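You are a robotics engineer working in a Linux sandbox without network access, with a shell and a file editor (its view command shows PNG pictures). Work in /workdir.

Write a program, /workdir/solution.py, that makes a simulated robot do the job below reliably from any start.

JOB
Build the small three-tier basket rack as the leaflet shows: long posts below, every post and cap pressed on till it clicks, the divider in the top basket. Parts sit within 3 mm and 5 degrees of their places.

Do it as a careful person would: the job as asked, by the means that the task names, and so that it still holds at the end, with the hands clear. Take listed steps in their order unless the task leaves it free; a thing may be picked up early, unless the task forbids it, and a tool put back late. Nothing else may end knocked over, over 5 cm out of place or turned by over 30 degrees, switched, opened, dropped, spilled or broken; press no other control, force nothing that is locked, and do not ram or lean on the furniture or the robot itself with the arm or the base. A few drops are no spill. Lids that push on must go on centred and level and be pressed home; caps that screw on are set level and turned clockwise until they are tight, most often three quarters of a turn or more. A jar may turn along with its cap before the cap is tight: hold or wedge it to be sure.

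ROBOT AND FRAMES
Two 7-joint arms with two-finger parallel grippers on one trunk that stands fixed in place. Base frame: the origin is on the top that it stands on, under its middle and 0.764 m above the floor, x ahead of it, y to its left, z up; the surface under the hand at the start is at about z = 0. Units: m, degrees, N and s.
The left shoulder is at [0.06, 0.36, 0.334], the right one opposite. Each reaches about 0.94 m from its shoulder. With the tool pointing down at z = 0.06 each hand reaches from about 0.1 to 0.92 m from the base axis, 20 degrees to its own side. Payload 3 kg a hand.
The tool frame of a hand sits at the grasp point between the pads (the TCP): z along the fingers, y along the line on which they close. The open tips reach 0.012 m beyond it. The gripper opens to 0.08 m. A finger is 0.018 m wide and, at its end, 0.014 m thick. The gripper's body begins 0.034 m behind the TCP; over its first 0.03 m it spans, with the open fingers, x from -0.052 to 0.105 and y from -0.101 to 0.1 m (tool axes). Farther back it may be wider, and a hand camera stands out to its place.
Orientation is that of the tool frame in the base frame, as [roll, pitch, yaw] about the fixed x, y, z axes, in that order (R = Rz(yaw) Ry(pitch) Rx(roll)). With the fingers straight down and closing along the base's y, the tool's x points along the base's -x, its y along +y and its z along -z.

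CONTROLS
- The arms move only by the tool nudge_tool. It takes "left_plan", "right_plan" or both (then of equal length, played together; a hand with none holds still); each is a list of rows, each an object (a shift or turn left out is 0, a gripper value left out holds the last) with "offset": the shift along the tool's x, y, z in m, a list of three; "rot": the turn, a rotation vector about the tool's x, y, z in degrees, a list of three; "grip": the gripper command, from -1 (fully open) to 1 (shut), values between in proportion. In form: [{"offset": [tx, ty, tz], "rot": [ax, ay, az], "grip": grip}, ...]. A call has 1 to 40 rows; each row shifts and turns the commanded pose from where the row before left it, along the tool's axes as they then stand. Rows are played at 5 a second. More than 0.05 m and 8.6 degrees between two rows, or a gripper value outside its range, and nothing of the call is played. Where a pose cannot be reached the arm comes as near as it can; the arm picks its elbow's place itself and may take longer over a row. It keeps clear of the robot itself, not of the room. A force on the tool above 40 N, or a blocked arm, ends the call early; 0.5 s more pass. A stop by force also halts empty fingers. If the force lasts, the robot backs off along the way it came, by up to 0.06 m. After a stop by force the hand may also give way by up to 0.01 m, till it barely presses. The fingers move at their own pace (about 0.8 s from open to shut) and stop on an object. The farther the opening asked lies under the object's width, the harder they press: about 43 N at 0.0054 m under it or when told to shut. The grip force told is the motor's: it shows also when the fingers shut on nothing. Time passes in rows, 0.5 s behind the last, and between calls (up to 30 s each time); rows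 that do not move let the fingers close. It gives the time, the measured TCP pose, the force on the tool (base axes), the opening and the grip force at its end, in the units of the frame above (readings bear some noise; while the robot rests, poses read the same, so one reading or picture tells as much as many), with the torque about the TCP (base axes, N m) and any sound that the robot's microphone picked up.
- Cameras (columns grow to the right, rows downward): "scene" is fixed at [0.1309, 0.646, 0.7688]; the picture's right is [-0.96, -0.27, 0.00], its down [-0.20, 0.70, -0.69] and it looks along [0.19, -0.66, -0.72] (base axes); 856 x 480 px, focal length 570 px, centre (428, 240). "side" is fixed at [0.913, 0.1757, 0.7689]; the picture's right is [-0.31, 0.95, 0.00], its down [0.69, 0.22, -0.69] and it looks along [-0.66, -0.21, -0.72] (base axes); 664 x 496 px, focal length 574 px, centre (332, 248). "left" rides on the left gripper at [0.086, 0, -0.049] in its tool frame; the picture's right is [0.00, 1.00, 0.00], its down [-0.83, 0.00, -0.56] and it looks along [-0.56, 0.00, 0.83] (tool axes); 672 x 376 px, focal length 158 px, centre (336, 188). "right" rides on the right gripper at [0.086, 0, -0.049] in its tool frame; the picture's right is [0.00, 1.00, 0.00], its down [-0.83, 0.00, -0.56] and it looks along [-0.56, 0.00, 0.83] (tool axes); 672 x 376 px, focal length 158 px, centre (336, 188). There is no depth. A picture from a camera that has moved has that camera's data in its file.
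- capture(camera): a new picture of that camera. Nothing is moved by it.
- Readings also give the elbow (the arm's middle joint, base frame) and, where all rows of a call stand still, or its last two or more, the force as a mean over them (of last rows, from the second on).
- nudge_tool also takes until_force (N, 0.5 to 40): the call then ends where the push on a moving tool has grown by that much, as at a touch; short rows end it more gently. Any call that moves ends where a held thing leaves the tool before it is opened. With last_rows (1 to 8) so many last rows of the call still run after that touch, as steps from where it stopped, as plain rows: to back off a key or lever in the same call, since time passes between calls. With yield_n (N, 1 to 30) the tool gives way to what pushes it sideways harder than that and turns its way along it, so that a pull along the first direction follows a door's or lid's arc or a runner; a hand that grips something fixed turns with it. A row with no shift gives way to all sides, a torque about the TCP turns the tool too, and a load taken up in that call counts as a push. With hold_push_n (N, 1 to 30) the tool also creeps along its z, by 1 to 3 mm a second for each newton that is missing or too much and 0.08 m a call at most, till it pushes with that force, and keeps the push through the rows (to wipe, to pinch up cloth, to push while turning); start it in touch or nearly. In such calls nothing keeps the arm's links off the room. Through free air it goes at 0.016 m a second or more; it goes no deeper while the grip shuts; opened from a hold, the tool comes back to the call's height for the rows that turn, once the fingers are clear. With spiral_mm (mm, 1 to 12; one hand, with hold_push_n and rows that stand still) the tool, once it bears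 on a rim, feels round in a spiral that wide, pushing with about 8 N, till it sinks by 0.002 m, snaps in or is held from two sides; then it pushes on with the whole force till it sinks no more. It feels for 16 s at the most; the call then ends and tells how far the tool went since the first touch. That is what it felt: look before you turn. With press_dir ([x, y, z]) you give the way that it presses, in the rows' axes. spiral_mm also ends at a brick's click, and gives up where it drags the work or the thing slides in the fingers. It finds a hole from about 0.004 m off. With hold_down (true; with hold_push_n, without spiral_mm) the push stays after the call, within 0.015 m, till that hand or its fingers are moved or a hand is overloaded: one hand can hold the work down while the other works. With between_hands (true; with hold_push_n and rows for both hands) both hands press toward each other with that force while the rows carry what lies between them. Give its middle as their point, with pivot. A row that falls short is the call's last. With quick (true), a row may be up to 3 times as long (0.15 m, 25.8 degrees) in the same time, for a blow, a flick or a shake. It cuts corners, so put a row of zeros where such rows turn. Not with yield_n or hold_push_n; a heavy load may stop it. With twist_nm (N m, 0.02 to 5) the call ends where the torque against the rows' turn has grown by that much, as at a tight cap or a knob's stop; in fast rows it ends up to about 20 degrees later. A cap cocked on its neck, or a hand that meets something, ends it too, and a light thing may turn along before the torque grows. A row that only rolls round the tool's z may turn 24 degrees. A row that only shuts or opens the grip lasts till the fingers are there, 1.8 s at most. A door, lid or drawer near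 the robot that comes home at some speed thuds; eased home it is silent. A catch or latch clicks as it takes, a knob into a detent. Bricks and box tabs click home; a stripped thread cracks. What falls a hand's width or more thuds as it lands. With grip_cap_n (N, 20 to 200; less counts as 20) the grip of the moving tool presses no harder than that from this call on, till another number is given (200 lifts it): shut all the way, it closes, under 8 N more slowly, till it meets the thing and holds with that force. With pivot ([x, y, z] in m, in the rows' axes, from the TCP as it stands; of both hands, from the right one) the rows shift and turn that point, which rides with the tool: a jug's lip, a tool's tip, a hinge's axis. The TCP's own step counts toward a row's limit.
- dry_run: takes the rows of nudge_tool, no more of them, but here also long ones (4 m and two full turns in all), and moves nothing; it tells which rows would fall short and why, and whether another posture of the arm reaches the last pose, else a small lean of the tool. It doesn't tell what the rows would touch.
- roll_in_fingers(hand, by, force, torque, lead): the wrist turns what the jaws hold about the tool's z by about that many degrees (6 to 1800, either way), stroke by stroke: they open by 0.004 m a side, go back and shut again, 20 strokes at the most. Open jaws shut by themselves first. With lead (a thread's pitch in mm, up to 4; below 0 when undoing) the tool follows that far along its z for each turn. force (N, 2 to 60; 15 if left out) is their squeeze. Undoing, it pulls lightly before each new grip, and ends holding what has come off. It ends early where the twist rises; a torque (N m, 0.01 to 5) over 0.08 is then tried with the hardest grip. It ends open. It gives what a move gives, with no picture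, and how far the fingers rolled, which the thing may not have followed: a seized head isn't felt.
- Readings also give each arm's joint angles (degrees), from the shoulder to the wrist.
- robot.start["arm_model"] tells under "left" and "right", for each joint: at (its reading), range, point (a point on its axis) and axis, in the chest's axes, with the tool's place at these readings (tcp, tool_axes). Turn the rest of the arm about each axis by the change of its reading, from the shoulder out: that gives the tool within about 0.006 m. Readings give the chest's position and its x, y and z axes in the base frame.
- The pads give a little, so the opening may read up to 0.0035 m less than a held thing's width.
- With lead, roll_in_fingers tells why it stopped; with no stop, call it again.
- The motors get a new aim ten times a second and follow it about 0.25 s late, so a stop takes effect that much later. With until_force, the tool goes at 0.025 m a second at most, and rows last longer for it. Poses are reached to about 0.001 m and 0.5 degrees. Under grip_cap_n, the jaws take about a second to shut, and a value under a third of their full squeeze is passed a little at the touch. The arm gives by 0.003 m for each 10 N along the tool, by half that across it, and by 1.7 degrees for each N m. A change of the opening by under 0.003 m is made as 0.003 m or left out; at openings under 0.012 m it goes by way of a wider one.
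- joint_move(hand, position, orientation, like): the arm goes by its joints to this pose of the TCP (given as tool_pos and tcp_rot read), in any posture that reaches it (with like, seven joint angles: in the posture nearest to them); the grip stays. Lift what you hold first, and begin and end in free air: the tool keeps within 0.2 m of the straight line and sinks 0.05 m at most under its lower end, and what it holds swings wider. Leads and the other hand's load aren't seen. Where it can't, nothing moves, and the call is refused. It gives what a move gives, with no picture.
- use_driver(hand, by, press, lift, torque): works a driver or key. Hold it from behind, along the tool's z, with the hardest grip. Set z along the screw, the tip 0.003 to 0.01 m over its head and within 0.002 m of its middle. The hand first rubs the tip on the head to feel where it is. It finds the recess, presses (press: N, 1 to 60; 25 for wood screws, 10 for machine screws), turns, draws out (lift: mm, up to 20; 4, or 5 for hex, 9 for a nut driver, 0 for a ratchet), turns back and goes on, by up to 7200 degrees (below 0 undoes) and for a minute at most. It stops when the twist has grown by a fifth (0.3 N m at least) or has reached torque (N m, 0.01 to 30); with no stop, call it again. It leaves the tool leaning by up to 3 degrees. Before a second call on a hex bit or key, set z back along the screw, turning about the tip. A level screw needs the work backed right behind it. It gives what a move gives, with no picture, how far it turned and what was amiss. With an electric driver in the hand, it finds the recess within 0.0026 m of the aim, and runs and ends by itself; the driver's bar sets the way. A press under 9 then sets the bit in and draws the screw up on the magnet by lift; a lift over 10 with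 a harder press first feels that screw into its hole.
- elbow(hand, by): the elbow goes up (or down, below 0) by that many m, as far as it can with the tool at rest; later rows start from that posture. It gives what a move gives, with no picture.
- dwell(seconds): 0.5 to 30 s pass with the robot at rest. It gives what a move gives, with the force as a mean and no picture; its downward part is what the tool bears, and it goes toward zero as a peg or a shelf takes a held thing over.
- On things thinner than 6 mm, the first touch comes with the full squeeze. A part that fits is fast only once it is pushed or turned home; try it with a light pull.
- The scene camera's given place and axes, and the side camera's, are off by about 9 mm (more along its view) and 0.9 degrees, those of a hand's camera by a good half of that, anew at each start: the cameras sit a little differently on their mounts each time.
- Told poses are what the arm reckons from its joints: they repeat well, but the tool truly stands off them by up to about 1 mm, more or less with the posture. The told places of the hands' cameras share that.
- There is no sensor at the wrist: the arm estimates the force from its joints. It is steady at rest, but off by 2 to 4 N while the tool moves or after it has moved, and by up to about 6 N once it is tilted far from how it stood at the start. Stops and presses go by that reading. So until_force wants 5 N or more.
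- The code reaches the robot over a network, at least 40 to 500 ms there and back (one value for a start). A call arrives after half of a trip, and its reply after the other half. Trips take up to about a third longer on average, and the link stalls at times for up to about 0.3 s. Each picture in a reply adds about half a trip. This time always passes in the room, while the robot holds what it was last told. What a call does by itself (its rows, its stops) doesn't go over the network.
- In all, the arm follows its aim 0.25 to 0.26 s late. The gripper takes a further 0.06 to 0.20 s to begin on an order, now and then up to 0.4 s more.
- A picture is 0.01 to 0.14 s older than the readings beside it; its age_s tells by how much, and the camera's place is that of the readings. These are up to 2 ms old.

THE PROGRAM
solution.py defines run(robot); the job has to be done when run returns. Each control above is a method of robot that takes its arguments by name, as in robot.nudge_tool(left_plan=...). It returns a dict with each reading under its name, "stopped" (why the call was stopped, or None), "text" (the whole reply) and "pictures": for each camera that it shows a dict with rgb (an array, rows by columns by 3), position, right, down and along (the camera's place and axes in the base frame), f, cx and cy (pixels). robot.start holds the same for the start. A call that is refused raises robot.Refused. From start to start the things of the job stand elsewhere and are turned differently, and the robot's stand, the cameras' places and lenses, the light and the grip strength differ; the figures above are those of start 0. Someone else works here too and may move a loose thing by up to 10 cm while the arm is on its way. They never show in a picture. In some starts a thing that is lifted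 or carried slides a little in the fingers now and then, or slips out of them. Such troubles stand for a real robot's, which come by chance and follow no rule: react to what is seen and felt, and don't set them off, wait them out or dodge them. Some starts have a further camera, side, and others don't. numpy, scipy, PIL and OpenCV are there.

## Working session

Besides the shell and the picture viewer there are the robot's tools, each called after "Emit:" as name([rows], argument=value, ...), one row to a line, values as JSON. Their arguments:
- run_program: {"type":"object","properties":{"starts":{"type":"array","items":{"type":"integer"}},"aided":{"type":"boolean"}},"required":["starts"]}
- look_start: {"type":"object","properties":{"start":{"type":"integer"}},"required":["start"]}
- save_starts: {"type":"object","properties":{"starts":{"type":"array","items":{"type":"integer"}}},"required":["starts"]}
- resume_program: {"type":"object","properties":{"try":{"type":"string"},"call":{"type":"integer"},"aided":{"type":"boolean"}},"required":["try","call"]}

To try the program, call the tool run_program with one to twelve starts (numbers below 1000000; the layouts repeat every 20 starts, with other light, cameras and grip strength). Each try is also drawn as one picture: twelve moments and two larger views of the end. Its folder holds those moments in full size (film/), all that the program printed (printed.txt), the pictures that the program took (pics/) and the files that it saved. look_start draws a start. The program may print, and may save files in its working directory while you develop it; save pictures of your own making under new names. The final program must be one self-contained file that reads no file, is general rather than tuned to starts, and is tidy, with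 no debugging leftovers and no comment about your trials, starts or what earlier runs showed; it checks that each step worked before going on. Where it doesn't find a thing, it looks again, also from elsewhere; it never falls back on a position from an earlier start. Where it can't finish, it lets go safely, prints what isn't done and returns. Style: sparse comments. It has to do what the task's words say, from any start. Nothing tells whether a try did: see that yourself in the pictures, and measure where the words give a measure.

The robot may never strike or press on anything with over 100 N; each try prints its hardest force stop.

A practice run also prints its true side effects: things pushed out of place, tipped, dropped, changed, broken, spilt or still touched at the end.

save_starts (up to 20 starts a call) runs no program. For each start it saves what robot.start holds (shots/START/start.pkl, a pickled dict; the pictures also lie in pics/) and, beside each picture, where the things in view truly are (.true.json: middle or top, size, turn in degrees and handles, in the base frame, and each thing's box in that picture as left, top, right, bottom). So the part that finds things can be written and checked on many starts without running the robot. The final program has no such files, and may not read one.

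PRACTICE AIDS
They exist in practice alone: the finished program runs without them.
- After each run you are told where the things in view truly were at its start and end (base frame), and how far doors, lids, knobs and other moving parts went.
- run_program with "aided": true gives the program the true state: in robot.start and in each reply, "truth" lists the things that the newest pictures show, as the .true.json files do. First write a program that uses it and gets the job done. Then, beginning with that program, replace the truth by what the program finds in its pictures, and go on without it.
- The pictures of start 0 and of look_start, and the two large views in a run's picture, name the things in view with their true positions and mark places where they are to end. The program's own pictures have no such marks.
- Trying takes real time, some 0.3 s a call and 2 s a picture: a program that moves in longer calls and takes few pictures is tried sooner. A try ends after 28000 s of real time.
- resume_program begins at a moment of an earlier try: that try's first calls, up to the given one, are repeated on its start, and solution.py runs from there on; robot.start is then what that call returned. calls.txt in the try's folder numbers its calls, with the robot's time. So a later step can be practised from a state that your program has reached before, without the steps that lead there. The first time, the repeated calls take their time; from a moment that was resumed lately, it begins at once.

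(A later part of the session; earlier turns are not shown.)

Emit:
run_program(starts=[0,1,2,3,4,5,6,7,8,9,10,11], aided=true)

```text
start 0: the program ran to its end; ended at 593 s after 342 calls; force stops 0; side effects: none; picture: runs/022_start0/film.png
truly, at the start (base frame, m): small footed basket middle [0.31, 0.02, 0.041], turned -90.0 degrees; small basket middle [0.41, 0.265, 0.032], turned -90.0 degrees; small basket middle [0.41, -0.225, 0.032], turned -90.0 degrees; basket divider middle [0.45, -0.04, 0.035], turned -90.0 degrees; long post middle [0.26, 0.185, 0.06], turned -90.0 degrees; long post middle [0.26, 0.235, 0.06], turned -90.0 degrees; long post middle [0.26, 0.285, 0.06], turned -90.0 degrees; long post middle [0.26, 0.335, 0.06], turned -90.0 degrees; short post middle [0.26, -0.145, 0.05], turned -90.0 degrees; short post middle [0.26, -0.195, 0.05], turned -90.0 degrees; short post middle [0.26, -0.245, 0.05], turned -90.0 degrees; short post middle [0.26, -0.295, 0.05], turned -90.0 degrees; post cap middle [0.43, -0.087, 0.02], turned 64.0 degrees; post cap middle [0.505, 0.167, 0.02], turned 63.0 degrees; post cap middle [0.479, 0.107, 0.02], turned -170.0 degrees; post cap middle [0.306, 0.217, 0.02], turned -78.0 degrees
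truly, at the end (base frame, m): small footed basket middle [0.308, 0.019, 0.041], turned -89.0 degrees; small basket middle [0.403, 0.261, 0.032], turned -91.0 degrees; small basket middle [0.41, -0.225, 0.032], turned -90.0 degrees; basket divider middle [0.45, -0.04, 0.035], turned -90.0 degrees; long post middle [0.2, 0.204, 0.017], turned -180.0 degrees; long post middle [0.26, 0.235, 0.06], turned -90.0 degrees; long post middle [0.26, 0.285, 0.06], turned -90.0 degrees; long post middle [0.26, 0.335, 0.06], turned -90.0 degrees; short post middle [0.26, -0.145, 0.05], turned -90.0 degrees; short post middle [0.26, -0.195, 0.05], turned -90.0 degrees; short post middle [0.26, -0.245, 0.05], turned -90.0 degrees; short post middle [0.26, -0.295, 0.05], turned -90.0 degrees; post cap middle [0.485, 0.027, 0.02], turned -146.0 degrees; post cap middle [0.505, 0.167, 0.02], turned 63.0 degrees; post cap middle [0.479, 0.107, 0.02], turned -170.0 degrees; post cap middle [0.335, 0.314, 0.02], turned -159.0 degrees
Looking again: right arm: the held thing left the tool.
Looking again: the cap has left the fingers.
Looking again: the cap lies otherwise than it seemed.
Looking again: the cap lies otherwise than it seemed.
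Looking again: right arm: the held thing left the tool.
Looking again: the fingers did not shut on the long post as they should.
Looking again: the right arm falls short.
Looking again: the right arm falls short.
Not done: long post (4), basket (1), short post (4), basket (1), cap (4), divider (1).
cpu 103 calls 342

start 1: the program ran to its end; ended at 551 s after 336 calls; force stops 0; side effects: rack long1 is still touched; picture: runs/022_start1/film.png
truly, at the start (base frame, m): small footed basket middle [0.307, -0.055, 0.041], turned -90.0 degrees; small basket middle [0.408, 0.19, 0.032], turned -90.0 degrees; small basket middle [0.399, -0.316, 0.032], turned -125.0 degrees; basket divider middle [0.446, -0.116, 0.035], turned -90.0 degrees; long post middle [0.258, 0.111, 0.06], turned -90.0 degrees; long post middle [0.258, 0.161, 0.06], turned -90.0 degrees; long post middle [0.259, 0.211, 0.06], turned -90.0 degrees; long post middle [0.259, 0.261, 0.06], turned -90.0 degrees; short post middle [0.256, -0.219, 0.05], turned -90.0 degrees; short post middle [0.255, -0.269, 0.05], turned -90.0 degrees; short post middle [0.255, -0.319, 0.05], turned -90.0 degrees; short post middle [0.254, -0.369, 0.05], turned -90.0 degrees; post cap middle [0.422, 0.045, 0.02], turned -90.0 degrees; post cap middle [0.467, 0.056, 0.02], turned 171.0 degrees; post cap middle [0.482, -0.066, 0.02], turned -48.0 degrees; post cap middle [0.511, 0.078, 0.02], turned -65.0 degrees
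truly, at the end (base frame, m): small footed basket middle [0.307, -0.054, 0.041], turned -90.0 degrees; small basket middle [0.408, 0.19, 0.032], turned -90.0 degrees; small basket middle [0.399, -0.316, 0.032], turned -125.0 degrees; basket divider middle [0.446, -0.116, 0.035], turned -90.0 degrees; long post middle [0.363, 0.032, 0.112], turned 59.0 degrees; long post middle [0.402, -0.621, 0.488], turned 63.0 degrees; long post middle [0.259, 0.211, 0.06], turned -90.0 degrees; long post middle [0.259, 0.261, 0.06], turned -90.0 degrees; short post middle [0.256, -0.219, 0.05], turned -90.0 degrees; short post middle [0.255, -0.269, 0.05], turned -90.0 degrees; short post middle [0.255, -0.319, 0.05], turned -90.0 degrees; short post middle [0.254, -0.369, 0.05], turned -90.0 degrees; post cap middle [0.453, 0.031, 0.02], turned -41.0 degrees; post cap middle [0.158, 0.164, 0.009], turned 90.0 degrees; post cap middle [0.482, -0.066, 0.02], turned -48.0 degrees; post cap middle [0.511, 0.078, 0.02], turned -65.0 degrees
Looking again: left arm: the held thing left the tool.
Looking again: right arm: the held thing left the tool.
Looking again: right arm: the held thing left the tool.
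Looking again: the right arm falls short.
Looking again: the right arm falls short.
Looking again: the right arm falls short.
Looking again: the right arm falls short.
Looking again: the right arm falls short.
Looking again: the right arm falls short.
Looking again: the right arm falls short.
While clearing up: the right arm falls short.
Not done: long post (3), basket (1), short post (4), basket (1), cap (4), divider (1).
cpu 73 calls 332

start 2: the program ran to its end; ended at 857 s after 510 calls; force stops 0; side effects: rack long1 is still touched; picture: runs/022_start2/film.png
truly, at the start (base frame, m): small footed basket middle [0.302, 0.019, 0.041], turned -92.0 degrees; small basket middle [0.408, 0.262, 0.032], turned -92.0 degrees; small basket middle [0.436, -0.24, 0.032], turned 11.0 degrees; basket divider middle [0.44, -0.044, 0.035], turned -92.0 degrees; long post middle [0.256, 0.186, 0.06], turned -92.0 degrees; long post middle [0.258, 0.236, 0.06], turned -92.0 degrees; long post middle [0.259, 0.286, 0.06], turned -92.0 degrees; long post middle [0.26, 0.336, 0.06], turned -92.0 degrees; short post middle [0.247, -0.144, 0.05], turned -92.0 degrees; short post middle [0.246, -0.194, 0.05], turned -92.0 degrees; short post middle [0.244, -0.244, 0.05], turned -92.0 degrees; short post middle [0.243, -0.294, 0.05], turned -92.0 degrees; post cap middle [0.296, 0.181, 0.02], turned -32.0 degrees; post cap middle [0.41, -0.096, 0.02], turned 139.0 degrees; post cap middle [0.414, 0.038, 0.02], turned -11.0 degrees; post cap middle [0.471, -0.103, 0.02], turned -71.0 degrees
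truly, at the end (base frame, m): small footed basket middle [0.322, 0.027, 0.041], turned -105.0 degrees; small basket middle [0.408, 0.262, 0.032], turned -92.0 degrees; small basket middle [0.436, -0.24, 0.032], turned 11.0 degrees; basket divider middle [0.44, -0.044, 0.035], turned -92.0 degrees; long post middle [0.398, 0.097, 0.112], turned -26.0 degrees; long post middle [0.415, -0.628, 0.49], turned 71.0 degrees; long post middle [0.259, 0.286, 0.06], turned -92.0 degrees; long post middle [0.26, 0.336, 0.06], turned -92.0 degrees; short post middle [0.247, -0.144, 0.05], turned -92.0 degrees; short post middle [0.246, -0.194, 0.05], turned -92.0 degrees; short post middle [0.244, -0.244, 0.05], turned -92.0 degrees; short post middle [0.243, -0.294, 0.05], turned -92.0 degrees; post cap middle [0.296, 0.181, 0.02], turned -32.0 degrees; post cap middle [0.41, -0.096, 0.02], turned 139.0 degrees; post cap middle [0.419, -0.138, 0.02], turned -4.0 degrees; post cap middle [0.471, -0.103, 0.02], turned -71.0 degrees
Looking again: right arm: the held thing left the tool.
Looking again: right arm: the held thing left the tool.
Looking again: right arm: the held thing left the tool.
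Looking again: the right arm falls short.
Looking again: there is no room for the long post.
Looking again: the right arm falls short.
Looking again: there is no room for the long post.
Looking again: the long post does not go on.
Looking again: there is no room for the long post.
Looking again: the rack is no longer where it was.
While clearing up: there is no room for the long post.
Not done: long post (3), basket (1), short post (4), basket (1), cap (4), divider (1).
cpu 115 calls 509

start 3: the program ran to its end; ended at 950 s after 451 calls; force stops 1, the hardest at 40 N; side effects: none; picture: runs/022_start3/film.png
truly, at the start (base frame, m): small footed basket middle [0.31, 0.02, 0.041], turned -90.0 degrees; small basket middle [0.41, 0.265, 0.032], turned -90.0 degrees; small basket middle [0.41, -0.225, 0.032], turned -90.0 degrees; basket divider middle [0.45, -0.04, 0.035], turned -90.0 degrees; long post middle [0.26, 0.185, 0.06], turned -90.0 degrees; long post middle [0.26, 0.235, 0.06], turned -90.0 degrees; long post middle [0.26, 0.285, 0.06], turned -90.0 degrees; long post middle [0.26, 0.335, 0.06], turned -90.0 degrees; short post middle [0.26, -0.145, 0.05], turned -90.0 degrees; short post middle [0.26, -0.195, 0.05], turned -90.0 degrees; short post middle [0.26, -0.245, 0.05], turned -90.0 degrees; short post middle [0.26, -0.295, 0.05], turned -90.0 degrees; post cap middle [0.507, 0.124, 0.02], turned 13.0 degrees; post cap middle [0.423, -0.068, 0.02], turned 142.0 degrees; post cap middle [0.467, 0.091, 0.02], turned -14.0 degrees; post cap middle [0.468, 0.008, 0.02], turned -126.0 degrees
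truly, at the end (base frame, m): small footed basket middle [0.311, 0.019, 0.041], turned -89.0 degrees; small basket middle [0.546, 0.299, 0.058], turned -91.0 degrees; small basket middle [0.41, -0.225, 0.032], turned -90.0 degrees; basket divider middle [0.45, -0.04, 0.035], turned -90.0 degrees; long post middle [0.367, -0.067, 0.112], turned -70.0 degrees; long post middle [0.35, 0.194, 0.017], turned 42.0 degrees; long post middle [0.26, 0.285, 0.06], turned -90.0 degrees; long post middle [0.26, 0.335, 0.06], turned -90.0 degrees; short post middle [0.26, -0.145, 0.05], turned -90.0 degrees; short post middle [0.26, -0.195, 0.05], turned -90.0 degrees; short post middle [0.26, -0.245, 0.05], turned -90.0 degrees; short post middle [0.26, -0.295, 0.05], turned -90.0 degrees; post cap middle [0.507, 0.124, 0.02], turned 12.0 degrees; post cap middle [0.199, -0.141, 0.02], turned 64.0 degrees; post cap middle [0.467, 0.091, 0.02], turned -14.0 degrees; post cap middle [0.468, 0.008, 0.02], turned -126.0 degrees
Looking again: left arm: the held thing left the tool.
Looking again: right arm: the held thing left the tool.
Looking again: right arm: the held thing left the tool.
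Looking again: the right arm falls short.
Looking again: right arm: stopped in row 8 (right hand): the force on the tool passed its limit at 40 N (the readings are from after the stop); the commanded pose is now the measured one.
Looking again: the right arm falls short.
Looking again: the long post is no longer where it was.
Looking again: the long post is no longer where it was.
  if not self.play(self.between(self.aim, goal) + [goal], **options):
           ~~~~~~~~~^^^^^^^^^^^^^^^^^^^^^^^^^^^^^^^^^^^^^^^^^^^^^^^^^^
  File "solution.py", line 833, in play
    reply = self.link.call('nudge_tool', **{f'{self.name}_plan': rows}, **options)
  File "solution.py", line 1994, in _dropping
    return _call1(self, control, **k)
  File "solution.py", line 1897, in call
    if r['time'] > _S.get('limit', 2000): raise RuntimeError('development time limit')
                                          ^^^^^^^^^^^^^^^^^^^^^^^^^^^^^^^^^^^^^^^^^^^^
RuntimeError: development time limit

cpu 130 calls 450

start 4: the program ran to its end; ended at 683 s after 375 calls; force stops 0; side effects: none; picture: runs/022_start4/film.png
truly, at the start (base frame, m): small footed basket middle [0.31, 0.02, 0.041], turned -90.0 degrees; small basket middle [0.436, 0.28, 0.032], turned -95.0 degrees; small basket middle [0.41, -0.225, 0.032], turned -90.0 degrees; basket divider middle [0.45, -0.04, 0.035], turned -90.0 degrees; long post middle [0.26, 0.185, 0.06], turned -90.0 degrees; long post middle [0.26, 0.235, 0.06], turned -90.0 degrees; long post middle [0.26, 0.285, 0.06], turned -90.0 degrees; long post middle [0.26, 0.335, 0.06], turned -90.0 degrees; short post middle [0.26, -0.145, 0.05], turned -90.0 degrees; short post middle [0.26, -0.195, 0.05], turned -90.0 degrees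; short post middle [0.26, -0.245, 0.05], turned -90.0 degrees; short post middle [0.26, -0.295, 0.05], turned -90.0 degrees; post cap middle [0.405, 0.005, 0.02], turned -78.0 degrees; post cap middle [0.51, 0.0, 0.02], turned -149.0 degrees; post cap middle [0.497, 0.141, 0.02], turned -22.0 degrees; post cap middle [0.43, 0.041, 0.02], turned 108.0 degrees
truly, at the end (base frame, m): small footed basket middle [0.309, -0.017, 0.041], turned -90.0 degrees; small basket middle [0.436, 0.28, 0.032], turned -95.0 degrees; small basket middle [0.41, -0.225, 0.032], turned -90.0 degrees; basket divider middle [0.45, -0.04, 0.035], turned -90.0 degrees; long post middle [0.253, 0.07, 0.112], turned -87.0 degrees; long post middle [0.26, 0.235, 0.06], turned -90.0 degrees; long post middle [0.26, 0.285, 0.06], turned -90.0 degrees; long post middle [0.26, 0.335, 0.06], turned -90.0 degrees; short post middle [0.26, -0.145, 0.05], turned -90.0 degrees; short post middle [0.26, -0.195, 0.05], turned -90.0 degrees; short post middle [0.26, -0.245, 0.05], turned -90.0 degrees; short post middle [0.26, -0.295, 0.05], turned -90.0 degrees; post cap middle [0.341, 0.3, 0.02], turned -88.0 degrees; post cap middle [0.51, 0.0, 0.02], turned -149.0 degrees; post cap middle [0.497, 0.141, 0.02], turned -22.0 degrees; post cap middle [0.412, 0.135, 0.02], turned 108.0 degrees
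Looking again: left arm: the held thing left the tool.
Looking again: the cap is no longer where it was.
Looking again: right arm: the held thing left the tool.
Looking again: the right arm falls short.
Looking again: the right arm falls short.
Looking again: the right arm falls short.
Looking again: the right arm falls short.
Looking again: the right arm falls short.
Looking again: the right arm falls short.
Looking again: the right arm falls short.
Looking again: the right arm falls short.
Looking again: the right arm falls short.
While clearing up: the right arm falls short.
Not done: long post (3), basket (1), short post (4), basket (1), cap (4), divider (1).
cpu 92 calls 375

start 5: the program ran to its end; ended at 723 s after 406 calls; force stops 0; side effects: none; picture: runs/022_start5/film.png
truly, at the start (base frame, m): small footed basket middle [0.31, 0.02, 0.041], turned -90.0 degrees; small basket middle [0.419, 0.281, 0.032], turned 95.0 degrees; small basket middle [0.41, -0.225, 0.032], turned -90.0 degrees; basket divider middle [0.45, -0.04, 0.035], turned -90.0 degrees; long post middle [0.26, 0.185, 0.06], turned -90.0 degrees; long post middle [0.26, 0.235, 0.06], turned -90.0 degrees; long post middle [0.26, 0.285, 0.06], turned -90.0 degrees; long post middle [0.26, 0.335, 0.06], turned -90.0 degrees; short post middle [0.26, -0.145, 0.05], turned -90.0 degrees; short post middle [0.26, -0.195, 0.05], turned -90.0 degrees; short post middle [0.26, -0.245, 0.05], turned -90.0 degrees; short post middle [0.26, -0.295, 0.05], turned -90.0 degrees; post cap middle [0.311, 0.235, 0.02], turned 39.0 degrees; post cap middle [0.441, -0.067, 0.02], turned 63.0 degrees; post cap middle [0.471, 0.021, 0.02], turned 8.0 degrees; post cap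 middle [0.425, 0.016, 0.02], turned 135.0 degrees
truly, at the end (base frame, m): small footed basket middle [0.311, 0.019, 0.041], turned -89.0 degrees; small basket middle [0.419, 0.281, 0.032], turned 95.0 degrees; small basket middle [0.41, -0.225, 0.032], turned -90.0 degrees; basket divider middle [0.45, -0.04, 0.035], turned -90.0 degrees; long post middle [0.367, -0.067, 0.111], turned -70.0 degrees; long post middle [0.365, 0.107, 0.111], turned -26.0 degrees; long post middle [0.255, 0.105, 0.111], turned 155.0 degrees; long post middle [0.257, -0.069, 0.111], turned -171.0 degrees; short post middle [0.26, -0.145, 0.05], turned -90.0 degrees; short post middle [0.26, -0.195, 0.05], turned -90.0 degrees; short post middle [0.26, -0.245, 0.05], turned -90.0 degrees; short post middle [0.26, -0.295, 0.05], turned -90.0 degrees; post cap middle [0.311, 0.235, 0.02], turned 39.0 degrees; post cap middle [0.44, 0.12, 0.02], turned 103.0 degrees; post cap middle [0.469, 0.044, 0.02], turned -4.0 degrees; post cap middle [0.48, 0.1, 0.02], turned -64.0 degrees
Looking again: right arm: the held thing left the tool.
Looking again: right arm: the held thing left the tool.
Looking again: right arm: the held thing left the tool.
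n run
    try: experiment(restore(robot, pickle.loads(STATE))) if 'STATE' in globals() else _run(robot)
                                                                                      ~~~~^^^^^^^
  File "solution.py", line 1882, in run
    job.build()
    ~~~~~~~~~^^
  File "solution.py", line 1861, in build
    self.step()
    ~~~~~~~~~^^
  File "solution.py", line 1813, in step
    move = self.choose()
  File "solution.py", line 2044, in _choose2
    if STOP(j): raise RuntimeError('development stop')
                ^^^^^^^^^^^^^^^^^^^^^^^^^^^^^^^^^^^^^^
RuntimeError: development stop

cpu 101 calls 405

start 6: the program ran to its end; ended at 644 s after 419 calls; force stops 0; side effects: none; picture: runs/022_start6/film.png
truly, at the start (base frame, m): small footed basket middle [0.31, 0.02, 0.041], turned -90.0 degrees; small basket middle [0.41, 0.265, 0.032], turned -90.0 degrees; small basket middle [0.41, -0.225, 0.032], turned -90.0 degrees; basket divider middle [0.45, -0.04, 0.035], turned -90.0 degrees; long post middle [0.26, 0.185, 0.06], turned -90.0 degrees; long post middle [0.26, 0.235, 0.06], turned -90.0 degrees; long post middle [0.26, 0.285, 0.06], turned -90.0 degrees; long post middle [0.26, 0.335, 0.06], turned -90.0 degrees; short post middle [0.26, -0.145, 0.05], turned -90.0 degrees; short post middle [0.26, -0.195, 0.05], turned -90.0 degrees; short post middle [0.26, -0.245, 0.05], turned -90.0 degrees; short post middle [0.26, -0.295, 0.05], turned -90.0 degrees; post cap middle [0.407, 0.025, 0.02], turned 58.0 degrees; post cap middle [0.476, -0.073, 0.02], turned -106.0 degrees; post cap middle [0.513, 0.177, 0.02], turned -164.0 degrees; post cap middle [0.494, 0.03, 0.02], turned 109.0 degrees
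truly, at the end (base frame, m): small footed basket middle [0.31, 0.019, 0.041], turned -89.0 degrees; small basket middle [0.41, 0.265, 0.032], turned -90.0 degrees; small basket middle [0.41, -0.225, 0.032], turned -90.0 degrees; basket divider middle [0.45, -0.04, 0.035], turned -90.0 degrees; long post middle [0.366, -0.067, 0.111], turned -77.0 degrees; long post middle [0.365, 0.107, 0.111], turned -33.0 degrees; long post middle [0.255, 0.106, 0.111], turned 144.0 degrees; long post middle [0.256, -0.068, 0.111], turned -161.0 degrees; short post middle [0.26, -0.145, 0.05], turned -90.0 degrees; short post middle [0.26, -0.195, 0.05], turned -90.0 degrees; short post middle [0.26, -0.245, 0.05], turned -90.0 degrees; short post middle [0.26, -0.295, 0.05], turned -90.0 degrees; post cap middle [0.481, 0.1, 0.02], turned -104.0 degrees; post cap middle [0.476, -0.073, 0.02], turned -106.0 degrees; post cap middle [0.513, 0.177, 0.02], turned -164.0 degrees; post cap middle [0.441, 0.119, 0.02], turned -111.0 degrees
Looking again: right arm: the held thing left the tool.
Looking again: right arm: the held thing left the tool.
Looking again: right arm: the held thing left the tool.
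n run
    try: experiment(restore(robot, pickle.loads(STATE))) if 'STATE' in globals() else _run(robot)
                                                                                      ~~~~^^^^^^^
  File "solution.py", line 1882, in run
    job.build()
    ~~~~~~~~~^^
  File "solution.py", line 1861, in build
    self.step()
    ~~~~~~~~~^^
  File "solution.py", line 1813, in step
    move = self.choose()
  File "solution.py", line 2044, in _choose2
    if STOP(j): raise RuntimeError('development stop')
                ^^^^^^^^^^^^^^^^^^^^^^^^^^^^^^^^^^^^^^
RuntimeError: development stop

cpu 80 calls 418

start 7: the program ran to its end; ended at 950 s after 528 calls; force stops 0; side effects: rack long1 is still touched; rack long2 is still touched; picture: runs/022_start7/film.png
truly, at the start (base frame, m): small footed basket middle [0.306, -0.061, 0.041], turned -90.0 degrees; small basket middle [0.404, 0.184, 0.032], turned -90.0 degrees; small basket middle [0.408, -0.305, 0.032], turned -90.0 degrees; basket divider middle [0.446, -0.12, 0.035], turned -90.0 degrees; long post middle [0.254, 0.103, 0.06], turned -90.0 degrees; long post middle [0.254, 0.153, 0.06], turned -90.0 degrees; long post middle [0.253, 0.203, 0.06], turned -90.0 degrees; long post middle [0.253, 0.253, 0.06], turned -90.0 degrees; short post middle [0.257, -0.227, 0.05], turned -90.0 degrees; short post middle [0.258, -0.277, 0.05], turned -90.0 degrees; short post middle [0.258, -0.327, 0.05], turned -90.0 degrees; short post middle [0.258, -0.377, 0.05], turned -90.0 degrees; post cap middle [0.433, 0.023, 0.02], turned 144.0 degrees; post cap middle [0.296, -0.232, 0.02], turned 119.0 degrees; post cap middle [0.401, -0.078, 0.02], turned 133.0 degrees; post cap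 middle [0.45, -0.147, 0.02], turned -135.0 degrees
truly, at the end (base frame, m): small footed basket middle [0.305, -0.064, 0.041], turned -90.0 degrees; small basket middle [0.418, 0.221, 0.032], turned -89.0 degrees; small basket middle [0.408, -0.306, 0.032], turned -90.0 degrees; basket divider middle [0.446, -0.12, 0.035], turned -90.0 degrees; long post middle [0.36, 0.023, 0.111], turned 136.0 degrees; long post middle [0.25, 0.023, 0.111], turned 161.0 degrees; long post middle [0.36, -0.151, 0.112], turned -130.0 degrees; long post middle [0.249, -0.151, 0.111], turned 160.0 degrees; short post middle [0.257, -0.227, 0.05], turned -90.0 degrees; short post middle [0.258, -0.277, 0.05], turned -90.0 degrees; short post middle [0.258, -0.327, 0.05], turned -90.0 degrees; short post middle [0.258, -0.377, 0.05], turned -90.0 degrees; post cap middle [0.433, 0.023, 0.02], turned 144.0 degrees; post cap middle [0.461, -0.02, 0.02], turned -36.0 degrees; post cap middle [0.489, 0.084, 0.02], turned -87.0 degrees; post cap middle [0.204, 0.06, 0.02], turned -98.0 degrees
Looking again: left arm: the held thing left the tool.
Looking again: right arm: the held thing left the tool.
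Looking again: the left arm falls short.
Looking again: right arm: the held thing left the tool.
s in np.arange(1, n + 1) / n], **options)
           ~~~~~~~~~^^^^^^^^^^^^^^^^^^^^^^^^^^^^^^^^^^^^^^^^^^^^^^^^^^^^^^^^^^^^^^^^^^^^^^^^^^^^^^
  File "solution.py", line 833, in play
    reply = self.link.call('nudge_tool', **{f'{self.name}_plan': rows}, **options)
  File "solution.py", line 1994, in _dropping
    return _call1(self, control, **k)
  File "solution.py", line 1897, in call
    if r['time'] > _S.get('limit', 2000): raise RuntimeError('development time limit')
                                          ^^^^^^^^^^^^^^^^^^^^^^^^^^^^^^^^^^^^^^^^^^^^
RuntimeError: development time limit

cpu 154 calls 526

start 8: the program ran to its end; ended at 951 s after 571 calls; force stops 0; side effects: rack long3 is still touched; picture: runs/022_start8/film.png
truly, at the start (base frame, m): small footed basket middle [0.31, 0.02, 0.041], turned -90.0 degrees; small basket middle [0.41, 0.265, 0.032], turned -90.0 degrees; small basket middle [0.41, -0.225, 0.032], turned -90.0 degrees; basket divider middle [0.45, -0.04, 0.035], turned -90.0 degrees; long post middle [0.26, 0.185, 0.06], turned -90.0 degrees; long post middle [0.26, 0.235, 0.06], turned -90.0 degrees; long post middle [0.26, 0.285, 0.06], turned -90.0 degrees; long post middle [0.26, 0.335, 0.06], turned -90.0 degrees; short post middle [0.26, -0.145, 0.05], turned -90.0 degrees; short post middle [0.26, -0.195, 0.05], turned -90.0 degrees; short post middle [0.26, -0.245, 0.05], turned -90.0 degrees; short post middle [0.26, -0.295, 0.05], turned -90.0 degrees; post cap middle [0.421, 0.01, 0.02], turned -173.0 degrees; post cap middle [0.413, -0.086, 0.02], turned 104.0 degrees; post cap middle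 [0.472, 0.047, 0.02], turned 26.0 degrees; post cap middle [0.489, -0.092, 0.02], turned 108.0 degrees
truly, at the end (base frame, m): small footed basket middle [0.313, 0.018, 0.041], turned -89.0 degrees; small basket middle [0.41, 0.265, 0.032], turned -90.0 degrees; small basket middle [0.41, -0.225, 0.032], turned -90.0 degrees; basket divider middle [0.451, -0.04, 0.035], turned -90.0 degrees; long post middle [0.293, 0.303, 0.06], turned -46.0 degrees; long post middle [0.369, -0.069, 0.112], turned -53.0 degrees; long post middle [0.26, 0.285, 0.06], turned -90.0 degrees; long post middle [0.317, 0.099, 0.247], turned 8.0 degrees; short post middle [0.26, -0.145, 0.05], turned -90.0 degrees; short post middle [0.26, -0.195, 0.05], turned -90.0 degrees; short post middle [0.26, -0.245, 0.05], turned -90.0 degrees; short post middle [0.26, -0.295, 0.05], turned -90.0 degrees; post cap middle [0.495, 0.146, 0.02], turned -3.0 degrees; post cap middle [0.44, 0.118, 0.02], turned 34.0 degrees; post cap middle [0.453, 0.048, 0.02], turned -13.0 degrees; post cap middle [0.2, 0.181, 0.02], turned -71.0 degrees
Looking again: right arm: the held thing left the tool.
Looking again: the cap does not rest where it was left.
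Looking again: the cap does not rest where it was left.
Looking again: right arm: the held thing left the tool.
Looking again: right arm: the held thing left the tool.
Looking again: the rack is no longer where it was.
Looking again: the long post does not rest where it was left.
Looking again: the right arm falls short.
Looking again: the right arm falls short.
Looking again: the right arm falls short.
Looking again: there is no room for the long post.
  if not self.play(self.between(self.aim, goal) + [goal], **options):
           ~~~~~~~~~^^^^^^^^^^^^^^^^^^^^^^^^^^^^^^^^^^^^^^^^^^^^^^^^^^
  File "solution.py", line 833, in play
    reply = self.link.call('nudge_tool', **{f'{self.name}_plan': rows}, **options)
  File "solution.py", line 1994, in _dropping
    return _call1(self, control, **k)
  File "solution.py", line 1897, in call
    if r['time'] > _S.get('limit', 2000): raise RuntimeError('development time limit')
                                          ^^^^^^^^^^^^^^^^^^^^^^^^^^^^^^^^^^^^^^^^^^^^
RuntimeError: development time limit

cpu 141 calls 569

start 9: the program ran to its end; ended at 444 s after 233 calls; force stops 0; side effects: rack long0 is still touched; picture: runs/022_start9/film.png
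truly, at the start (base frame, m): small footed basket middle [0.31, 0.02, 0.041], turned -90.0 degrees; small basket middle [0.41, 0.265, 0.032], turned -90.0 degrees; small basket middle [0.422, -0.245, 0.032], turned 12.0 degrees; basket divider middle [0.45, -0.04, 0.035], turned -90.0 degrees; long post middle [0.26, 0.185, 0.06], turned -90.0 degrees; long post middle [0.26, 0.235, 0.06], turned -90.0 degrees; long post middle [0.26, 0.285, 0.06], turned -90.0 degrees; long post middle [0.26, 0.335, 0.06], turned -90.0 degrees; short post middle [0.26, -0.145, 0.05], turned -90.0 degrees; short post middle [0.26, -0.195, 0.05], turned -90.0 degrees; short post middle [0.26, -0.245, 0.05], turned -90.0 degrees; short post middle [0.26, -0.295, 0.05], turned -90.0 degrees; post cap middle [0.439, -0.079, 0.02], turned -120.0 degrees; post cap middle [0.333, -0.106, 0.02], turned 122.0 degrees; post cap middle [0.449, 0.103, 0.02], turned 158.0 degrees; post cap middle [0.3, 0.179, 0.02], turned 54.0 degrees
truly, at the end (base frame, m): small footed basket middle [0.306, -0.009, 0.041], turned -90.0 degrees; small basket middle [0.41, 0.265, 0.032], turned -90.0 degrees; small basket middle [0.422, -0.245, 0.032], turned 12.0 degrees; basket divider middle [0.45, -0.04, 0.035], turned -90.0 degrees; long post middle [0.269, 0.09, 0.236], turned -60.0 degrees; long post middle [0.26, 0.235, 0.06], turned -90.0 degrees; long post middle [0.26, 0.285, 0.06], turned -90.0 degrees; long post middle [0.26, 0.335, 0.06], turned -90.0 degrees; short post middle [0.26, -0.145, 0.05], turned -90.0 degrees; short post middle [0.26, -0.195, 0.05], turned -90.0 degrees; short post middle [0.26, -0.245, 0.05], turned -90.0 degrees; short post middle [0.26, -0.295, 0.05], turned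 -90.0 degrees; post cap middle [0.439, -0.079, 0.02], turned -120.0 degrees; post cap middle [0.392, -0.123, 0.02], turned 49.0 degrees; post cap middle [0.449, 0.103, 0.02], turned 158.0 degrees; post cap middle [0.3, 0.179, 0.02], turned 54.0 degrees
Looking again: left arm: the held thing left the tool.
Looking again: right arm: the held thing left the tool.
Looking again: the right arm falls short.
Looking again: the right arm falls short.
Looking again: the right arm falls short.
Looking again: the right arm falls short.
Looking again: the right arm falls short.
Looking again: the right arm falls short.
While clearing up: the right arm falls short.
While clearing up: the right arm falls short.
Not done: long post (4), basket (1), short post (4), basket (1), cap (4), divider (1).
cpu 76 calls 233

start 10: the program ran to its end; ended at 732 s after 471 calls; force stops 0; side effects: none; picture: runs/022_start10/film.png
truly, at the start (base frame, m): small footed basket middle [0.31, 0.02, 0.041], turned -90.0 degrees; small basket middle [0.41, 0.265, 0.032], turned -90.0 degrees; small basket middle [0.406, -0.21, 0.032], turned 81.0 degrees; basket divider middle [0.45, -0.04, 0.035], turned -90.0 degrees; long post middle [0.26, 0.185, 0.06], turned -90.0 degrees; long post middle [0.26, 0.235, 0.06], turned -90.0 degrees; long post middle [0.26, 0.285, 0.06], turned -90.0 degrees; long post middle [0.26, 0.335, 0.06], turned -90.0 degrees; short post middle [0.26, -0.145, 0.05], turned -90.0 degrees; short post middle [0.26, -0.195, 0.05], turned -90.0 degrees; short post middle [0.26, -0.245, 0.05], turned -90.0 degrees; short post middle [0.26, -0.295, 0.05], turned -90.0 degrees; post cap middle [0.316, 0.186, 0.02], turned 22.0 degrees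; post cap middle [0.43, 0.027, 0.02], turned -103.0 degrees; post cap middle [0.509, 0.216, 0.02], turned -29.0 degrees; post cap middle [0.472, 0.101, 0.02], turned -141.0 degrees
truly, at the end (base frame, m): small footed basket middle [0.31, 0.02, 0.041], turned -89.0 degrees; small basket middle [0.41, 0.265, 0.032], turned -90.0 degrees; small basket middle [0.406, -0.21, 0.032], turned 81.0 degrees; basket divider middle [0.45, -0.04, 0.035], turned -90.0 degrees; long post middle [0.253, 0.106, 0.111], turned 171.0 degrees; long post middle [0.366, -0.066, 0.111], turned -75.0 degrees; long post middle [0.363, 0.108, 0.111], turned 36.0 degrees; long post middle [0.256, -0.068, 0.111], turned -164.0 degrees; short post middle [0.26, -0.145, 0.05], turned -90.0 degrees; short post middle [0.26, -0.195, 0.05], turned -90.0 degrees; short post middle [0.26, -0.245, 0.05], turned -90.0 degrees; short post middle [0.26, -0.295, 0.05], turned -90.0 degrees; post cap middle [0.46, 0.06, 0.02], turned -128.0 degrees; post cap middle [0.2, 0.16, 0.02], turned -22.0 degrees; post cap middle [0.509, 0.216, 0.02], turned -29.0 degrees; post cap middle [0.472, 0.101, 0.02], turned -141.0 degrees
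Looking again: left arm: the held thing left the tool.
Looking again: right arm: the held thing left the tool.
Looking again: right arm: the held thing left the tool.
n run
    try: experiment(restore(robot, pickle.loads(STATE))) if 'STATE' in globals() else _run(robot)
                                                                                      ~~~~^^^^^^^
  File "solution.py", line 1882, in run
    job.build()
    ~~~~~~~~~^^
  File "solution.py", line 1861, in build
    self.step()
    ~~~~~~~~~^^
  File "solution.py", line 1813, in step
    move = self.choose()
  File "solution.py", line 2044, in _choose2
    if STOP(j): raise RuntimeError('development stop')
                ^^^^^^^^^^^^^^^^^^^^^^^^^^^^^^^^^^^^^^
RuntimeError: development stop

cpu 135 calls 469

start 11: the program ran to its end; ended at 407 s after 234 calls; force stops 0; side effects: rack bottom is still touched; rack long0 is still touched; picture: runs/022_start11/film.png
truly, at the start (base frame, m): small footed basket middle [0.312, 0.027, 0.041], turned -90.0 degrees; small basket middle [0.419, 0.304, 0.032], turned 2.0 degrees; small basket middle [0.411, -0.218, 0.032], turned -90.0 degrees; basket divider middle [0.452, -0.033, 0.035], turned -90.0 degrees; long post middle [0.262, 0.192, 0.06], turned -90.0 degrees; long post middle [0.263, 0.242, 0.06], turned -90.0 degrees; long post middle [0.263, 0.292, 0.06], turned -90.0 degrees; long post middle [0.263, 0.342, 0.06], turned -90.0 degrees; short post middle [0.261, -0.138, 0.05], turned -90.0 degrees; short post middle [0.261, -0.188, 0.05], turned -90.0 degrees; short post middle [0.261, -0.238, 0.05], turned -90.0 degrees; short post middle [0.261, -0.288, 0.05], turned -90.0 degrees; post cap middle [0.307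, -0.114, 0.02], turned -85.0 degrees; post cap middle [0.412, 0.041, 0.02], turned -104.0 degrees; post cap middle [0.46, -0.071, 0.02], turned -137.0 degrees; post cap middle [0.476, 0.094, 0.02], turned 136.0 degrees
truly, at the end (base frame, m): small footed basket middle [0.232, -0.004, 0.265], turned -153.0 degrees; small basket middle [0.419, 0.304, 0.032], turned 2.0 degrees; small basket middle [0.411, -0.218, 0.032], turned -90.0 degrees; basket divider middle [0.453, -0.035, 0.035], turned -90.0 degrees; long post middle [0.278, -0.05, 0.237], turned 118.0 degrees; long post middle [0.263, 0.242, 0.06], turned -90.0 degrees; long post middle [0.263, 0.292, 0.06], turned -90.0 degrees; long post middle [0.263, 0.342, 0.06], turned -90.0 degrees; short post middle [0.261, -0.138, 0.05], turned -90.0 degrees; short post middle [0.261, -0.188, 0.05], turned -90.0 degrees; short post middle [0.261, -0.238, 0.05], turned -90.0 degrees; short post middle [0.261, -0.288, 0.05], turned -90.0 degrees; post cap middle [0.2, -0.161, 0.02], turned -25.0 degrees; post cap middle [0.446, 0.132, 0.02], turned 174.0 degrees; post cap middle [0.46, -0.071, 0.02], turned -137.0 degrees; post cap middle [0.476, 0.094, 0.02], turned 136.0 degrees
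Looking again: left arm: the held thing left the tool.
Looking again: right arm: the held thing left the tool.
Looking again: the left arm falls short.
Looking again: the left arm falls short.
Looking again: the left arm falls short.
Looking again: the left arm falls short.
Looking again: the left arm falls short.
Looking again: the left arm falls short.
While clearing up: the left arm falls short.
While clearing up: the left arm falls short.
Not done: long post (4), basket (1), short post (4), basket (1), cap (4), divider (1).
cpu 83 calls 234
```

```bash
cd /workdir && python3 lg.py 022 0 1 4 9 11 | cut -c1-700
```

```text
== 022_start0
upd missing [] 
#101 take cap R c1.3 put_down  INJECT cap *thud 
#115 TROUBLE in put_down: right arm: the held thing left the tool upd missing [] 
#128 take cap R c1.8 [#136 stopped in row 3 (right hand): the held thing left the tool; the commanded pose is now the] 
#137 TROUBLE in take: the cap has left the fingers upd missing [] 
#161 TROUBLE in recheck: the cap lies otherwise than it seemed 
#161 TROUBLE in drag: the cap lies otherwise than it seemed 
#172 take cap R c2.5 
#185 TROUBLE in recheck: the cap lies otherwise than it seemed 
#185 TROUBLE in take: the cap lies otherwise than it seemed 
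#199 take long post R c1.7  INJECT long post *thud 
#211 TROUBLE in mount: right arm: the held thing left the tool upd missing [] 
#223 take long post R c5.1 
#233 TROUBLE in take: the fingers did not shut on the long post as they should upd missing []  lies [('cap', [486, 27, 25], 7), ('cap', [336, 315, 20], 0), ('long post', [245, 156, 18], 90)] 
#279 take long post R c4.4  gripped 13.9 as [-32.2   0.    3.8 -46.4  64.5 -60.4] 
#295 TROUBLE in mount: the right arm falls short put_down s[2.8, 0.3, 1.1, -0.0, 0.5, 0.0]  lies [('cap', [486, 27, 25], 7), ('cap', [336, 315, 20], 0), ('long post', [200, 187, 18], 90)]
end ['  #342 t593 rj']
== 022_start1
upd missing [] 
#95 take cap L c1.4 put_down  INJECT cap *thud 
#116 TROUBLE in put_down: left arm: the held thing left the tool upd missing [] 
#124 take cap R c3.2 put_down s  lies [('cap', [452, 32, 21], 0)] 
#154 take long post R c1.8  INJECT long post *thud 
#169 TROUBLE in mount: right arm: the held thing left the tool  adopt long post apart 73.4 [-43.1 207.8 -47.9  14.3   4. ] upd missing [] 
#183 take long post R c1.2 s s ok 
#210 take long post R c2.3  INJECT long post *thud 
#221 TROUBLE in mount: right arm: the held thing left the tool upd missing []  lies [('cap', [452, 31, 22], 0), ('long post', [210, 182, 18], 90)] 
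#267 take long post R c5.4  gripped 14.3 as [-51.2  -0.   -0.2  71.4  53.   87.8] 
#295 TROUBLE in mount: the right arm falls short s[0.6, 0.2, 3.1, 0.0, 2.8, -0.2] s[0.1, -0.2, -6.1, -0.1, -6.0, 0.3] s[0.1, -0.1, 4.1, 0.0, 5.1, -0.1] s[0.1, 0.2, -4.3, 0.0, -3.9, -0.1] 
#326 TROUBLE in mount: the right arm falls short put_down 
#328 TROUBLE in put_down: the right arm falls short
end ['  #332 t551 r1']
== 022_start4
upd missing [] 
#100 take cap L c1.6 put_down  INJECT cap *thud 
#122 TROUBLE in put_down: left arm: the held thing left the tool upd missing [] 
#130 take cap L c1.6 
#134 TROUBLE in take: the cap is no longer where it was upd missing [] 
#144 take cap R c2.1 put_down s  lies [('cap', [412, 136, 20], 0)] 
#172 take long post R c1.7  INJECT long post 
#185 TROUBLE in mount: right arm: the held thing left the tool  adopt long post apart 170.7 [-60.1 159.6 -33.5  89.8  -5.8] upd missing []  lies [('cap', [411, 135, 21], 0), ('long post', [301, 5, 25], 90)] 
#232 take long post R c2.2  gripped 14.4 as [-29.8  -0.    9.4   3.4  89.9   3.4] 
#253 TROUBLE in mount: the right arm falls short s[4.0, 0.2, -0.9, 0.0, 4.4, 0.3] s[-1.8, 0.1, -1.3, -0.0, -5.3, -0.6] s[0.5, -0.7, 2.0, 0.0, 3.3, 0.6] put_down s  lies [('cap', [411, 136, 21], 0), ('long post', [324, 178, 18], 90)] 
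#312 take long post R c2.9  gripped 14.6 as [-30.3   0.    5.5   3.7  89.7   3.7] s s[2.8, 0.0, -1.7, 0.0, 0.7, 0.2] s s ok 
#357 take long post R c2.5 
#359 TROUBLE in take: the right arm falls short
end ['  #375 t682 r2']
== 022_start9
upd missing [] 
#95 take cap L c2.7 put_down  INJECT cap *thud 
#118 TROUBLE in put_down: left arm: the held thing left the tool upd missing [] 
#135 take long post R c2.1  INJECT long post *thud 
#157 TROUBLE in mount: right arm: the held thing left the tool  adopt long post apart 145.1 [-17.8  99.4 -34.3  92.7  27.5] upd missing []  lies [('cap', [391, -122, 21], 0), ('long post', [312, -43, 26], 90)] 
#195 take long post R c3.6  gripped 14.5 as [-30.7   0.    9.2 -45.2  81.6 -45.2] 
#219 TROUBLE in mount: the right arm falls short put_down 
#231 TROUBLE in put_down: the right arm falls short
end ['  #233 t444 r1']
== 022_start11
upd missing [] 
#101 take cap L c1.8 put_down  INJECT cap *thud 
#125 TROUBLE in put_down: left arm: the held thing left the tool upd missing [] 
#139 take cap L c4.4 put_down s  lies [('cap', [445, 133, 21], 0)] 
#164 take long post R c2.1  INJECT long post 
#189 TROUBLE in mount: right arm: the held thing left the tool  adopt long post apart 159.6 [  6.8  19.1 -37.8 -89.9  25.5] upd missing [] 
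#200 take long post L c4.9  gripped 16.6 as [ -29.7    0.     9.6 -122.5    8.7 -123.6] 
#220 TROUBLE in mount: the left arm falls short put_down 
#232 TROUBLE in put_down: the left arm falls short
end ['  #234 t407 l1']
```

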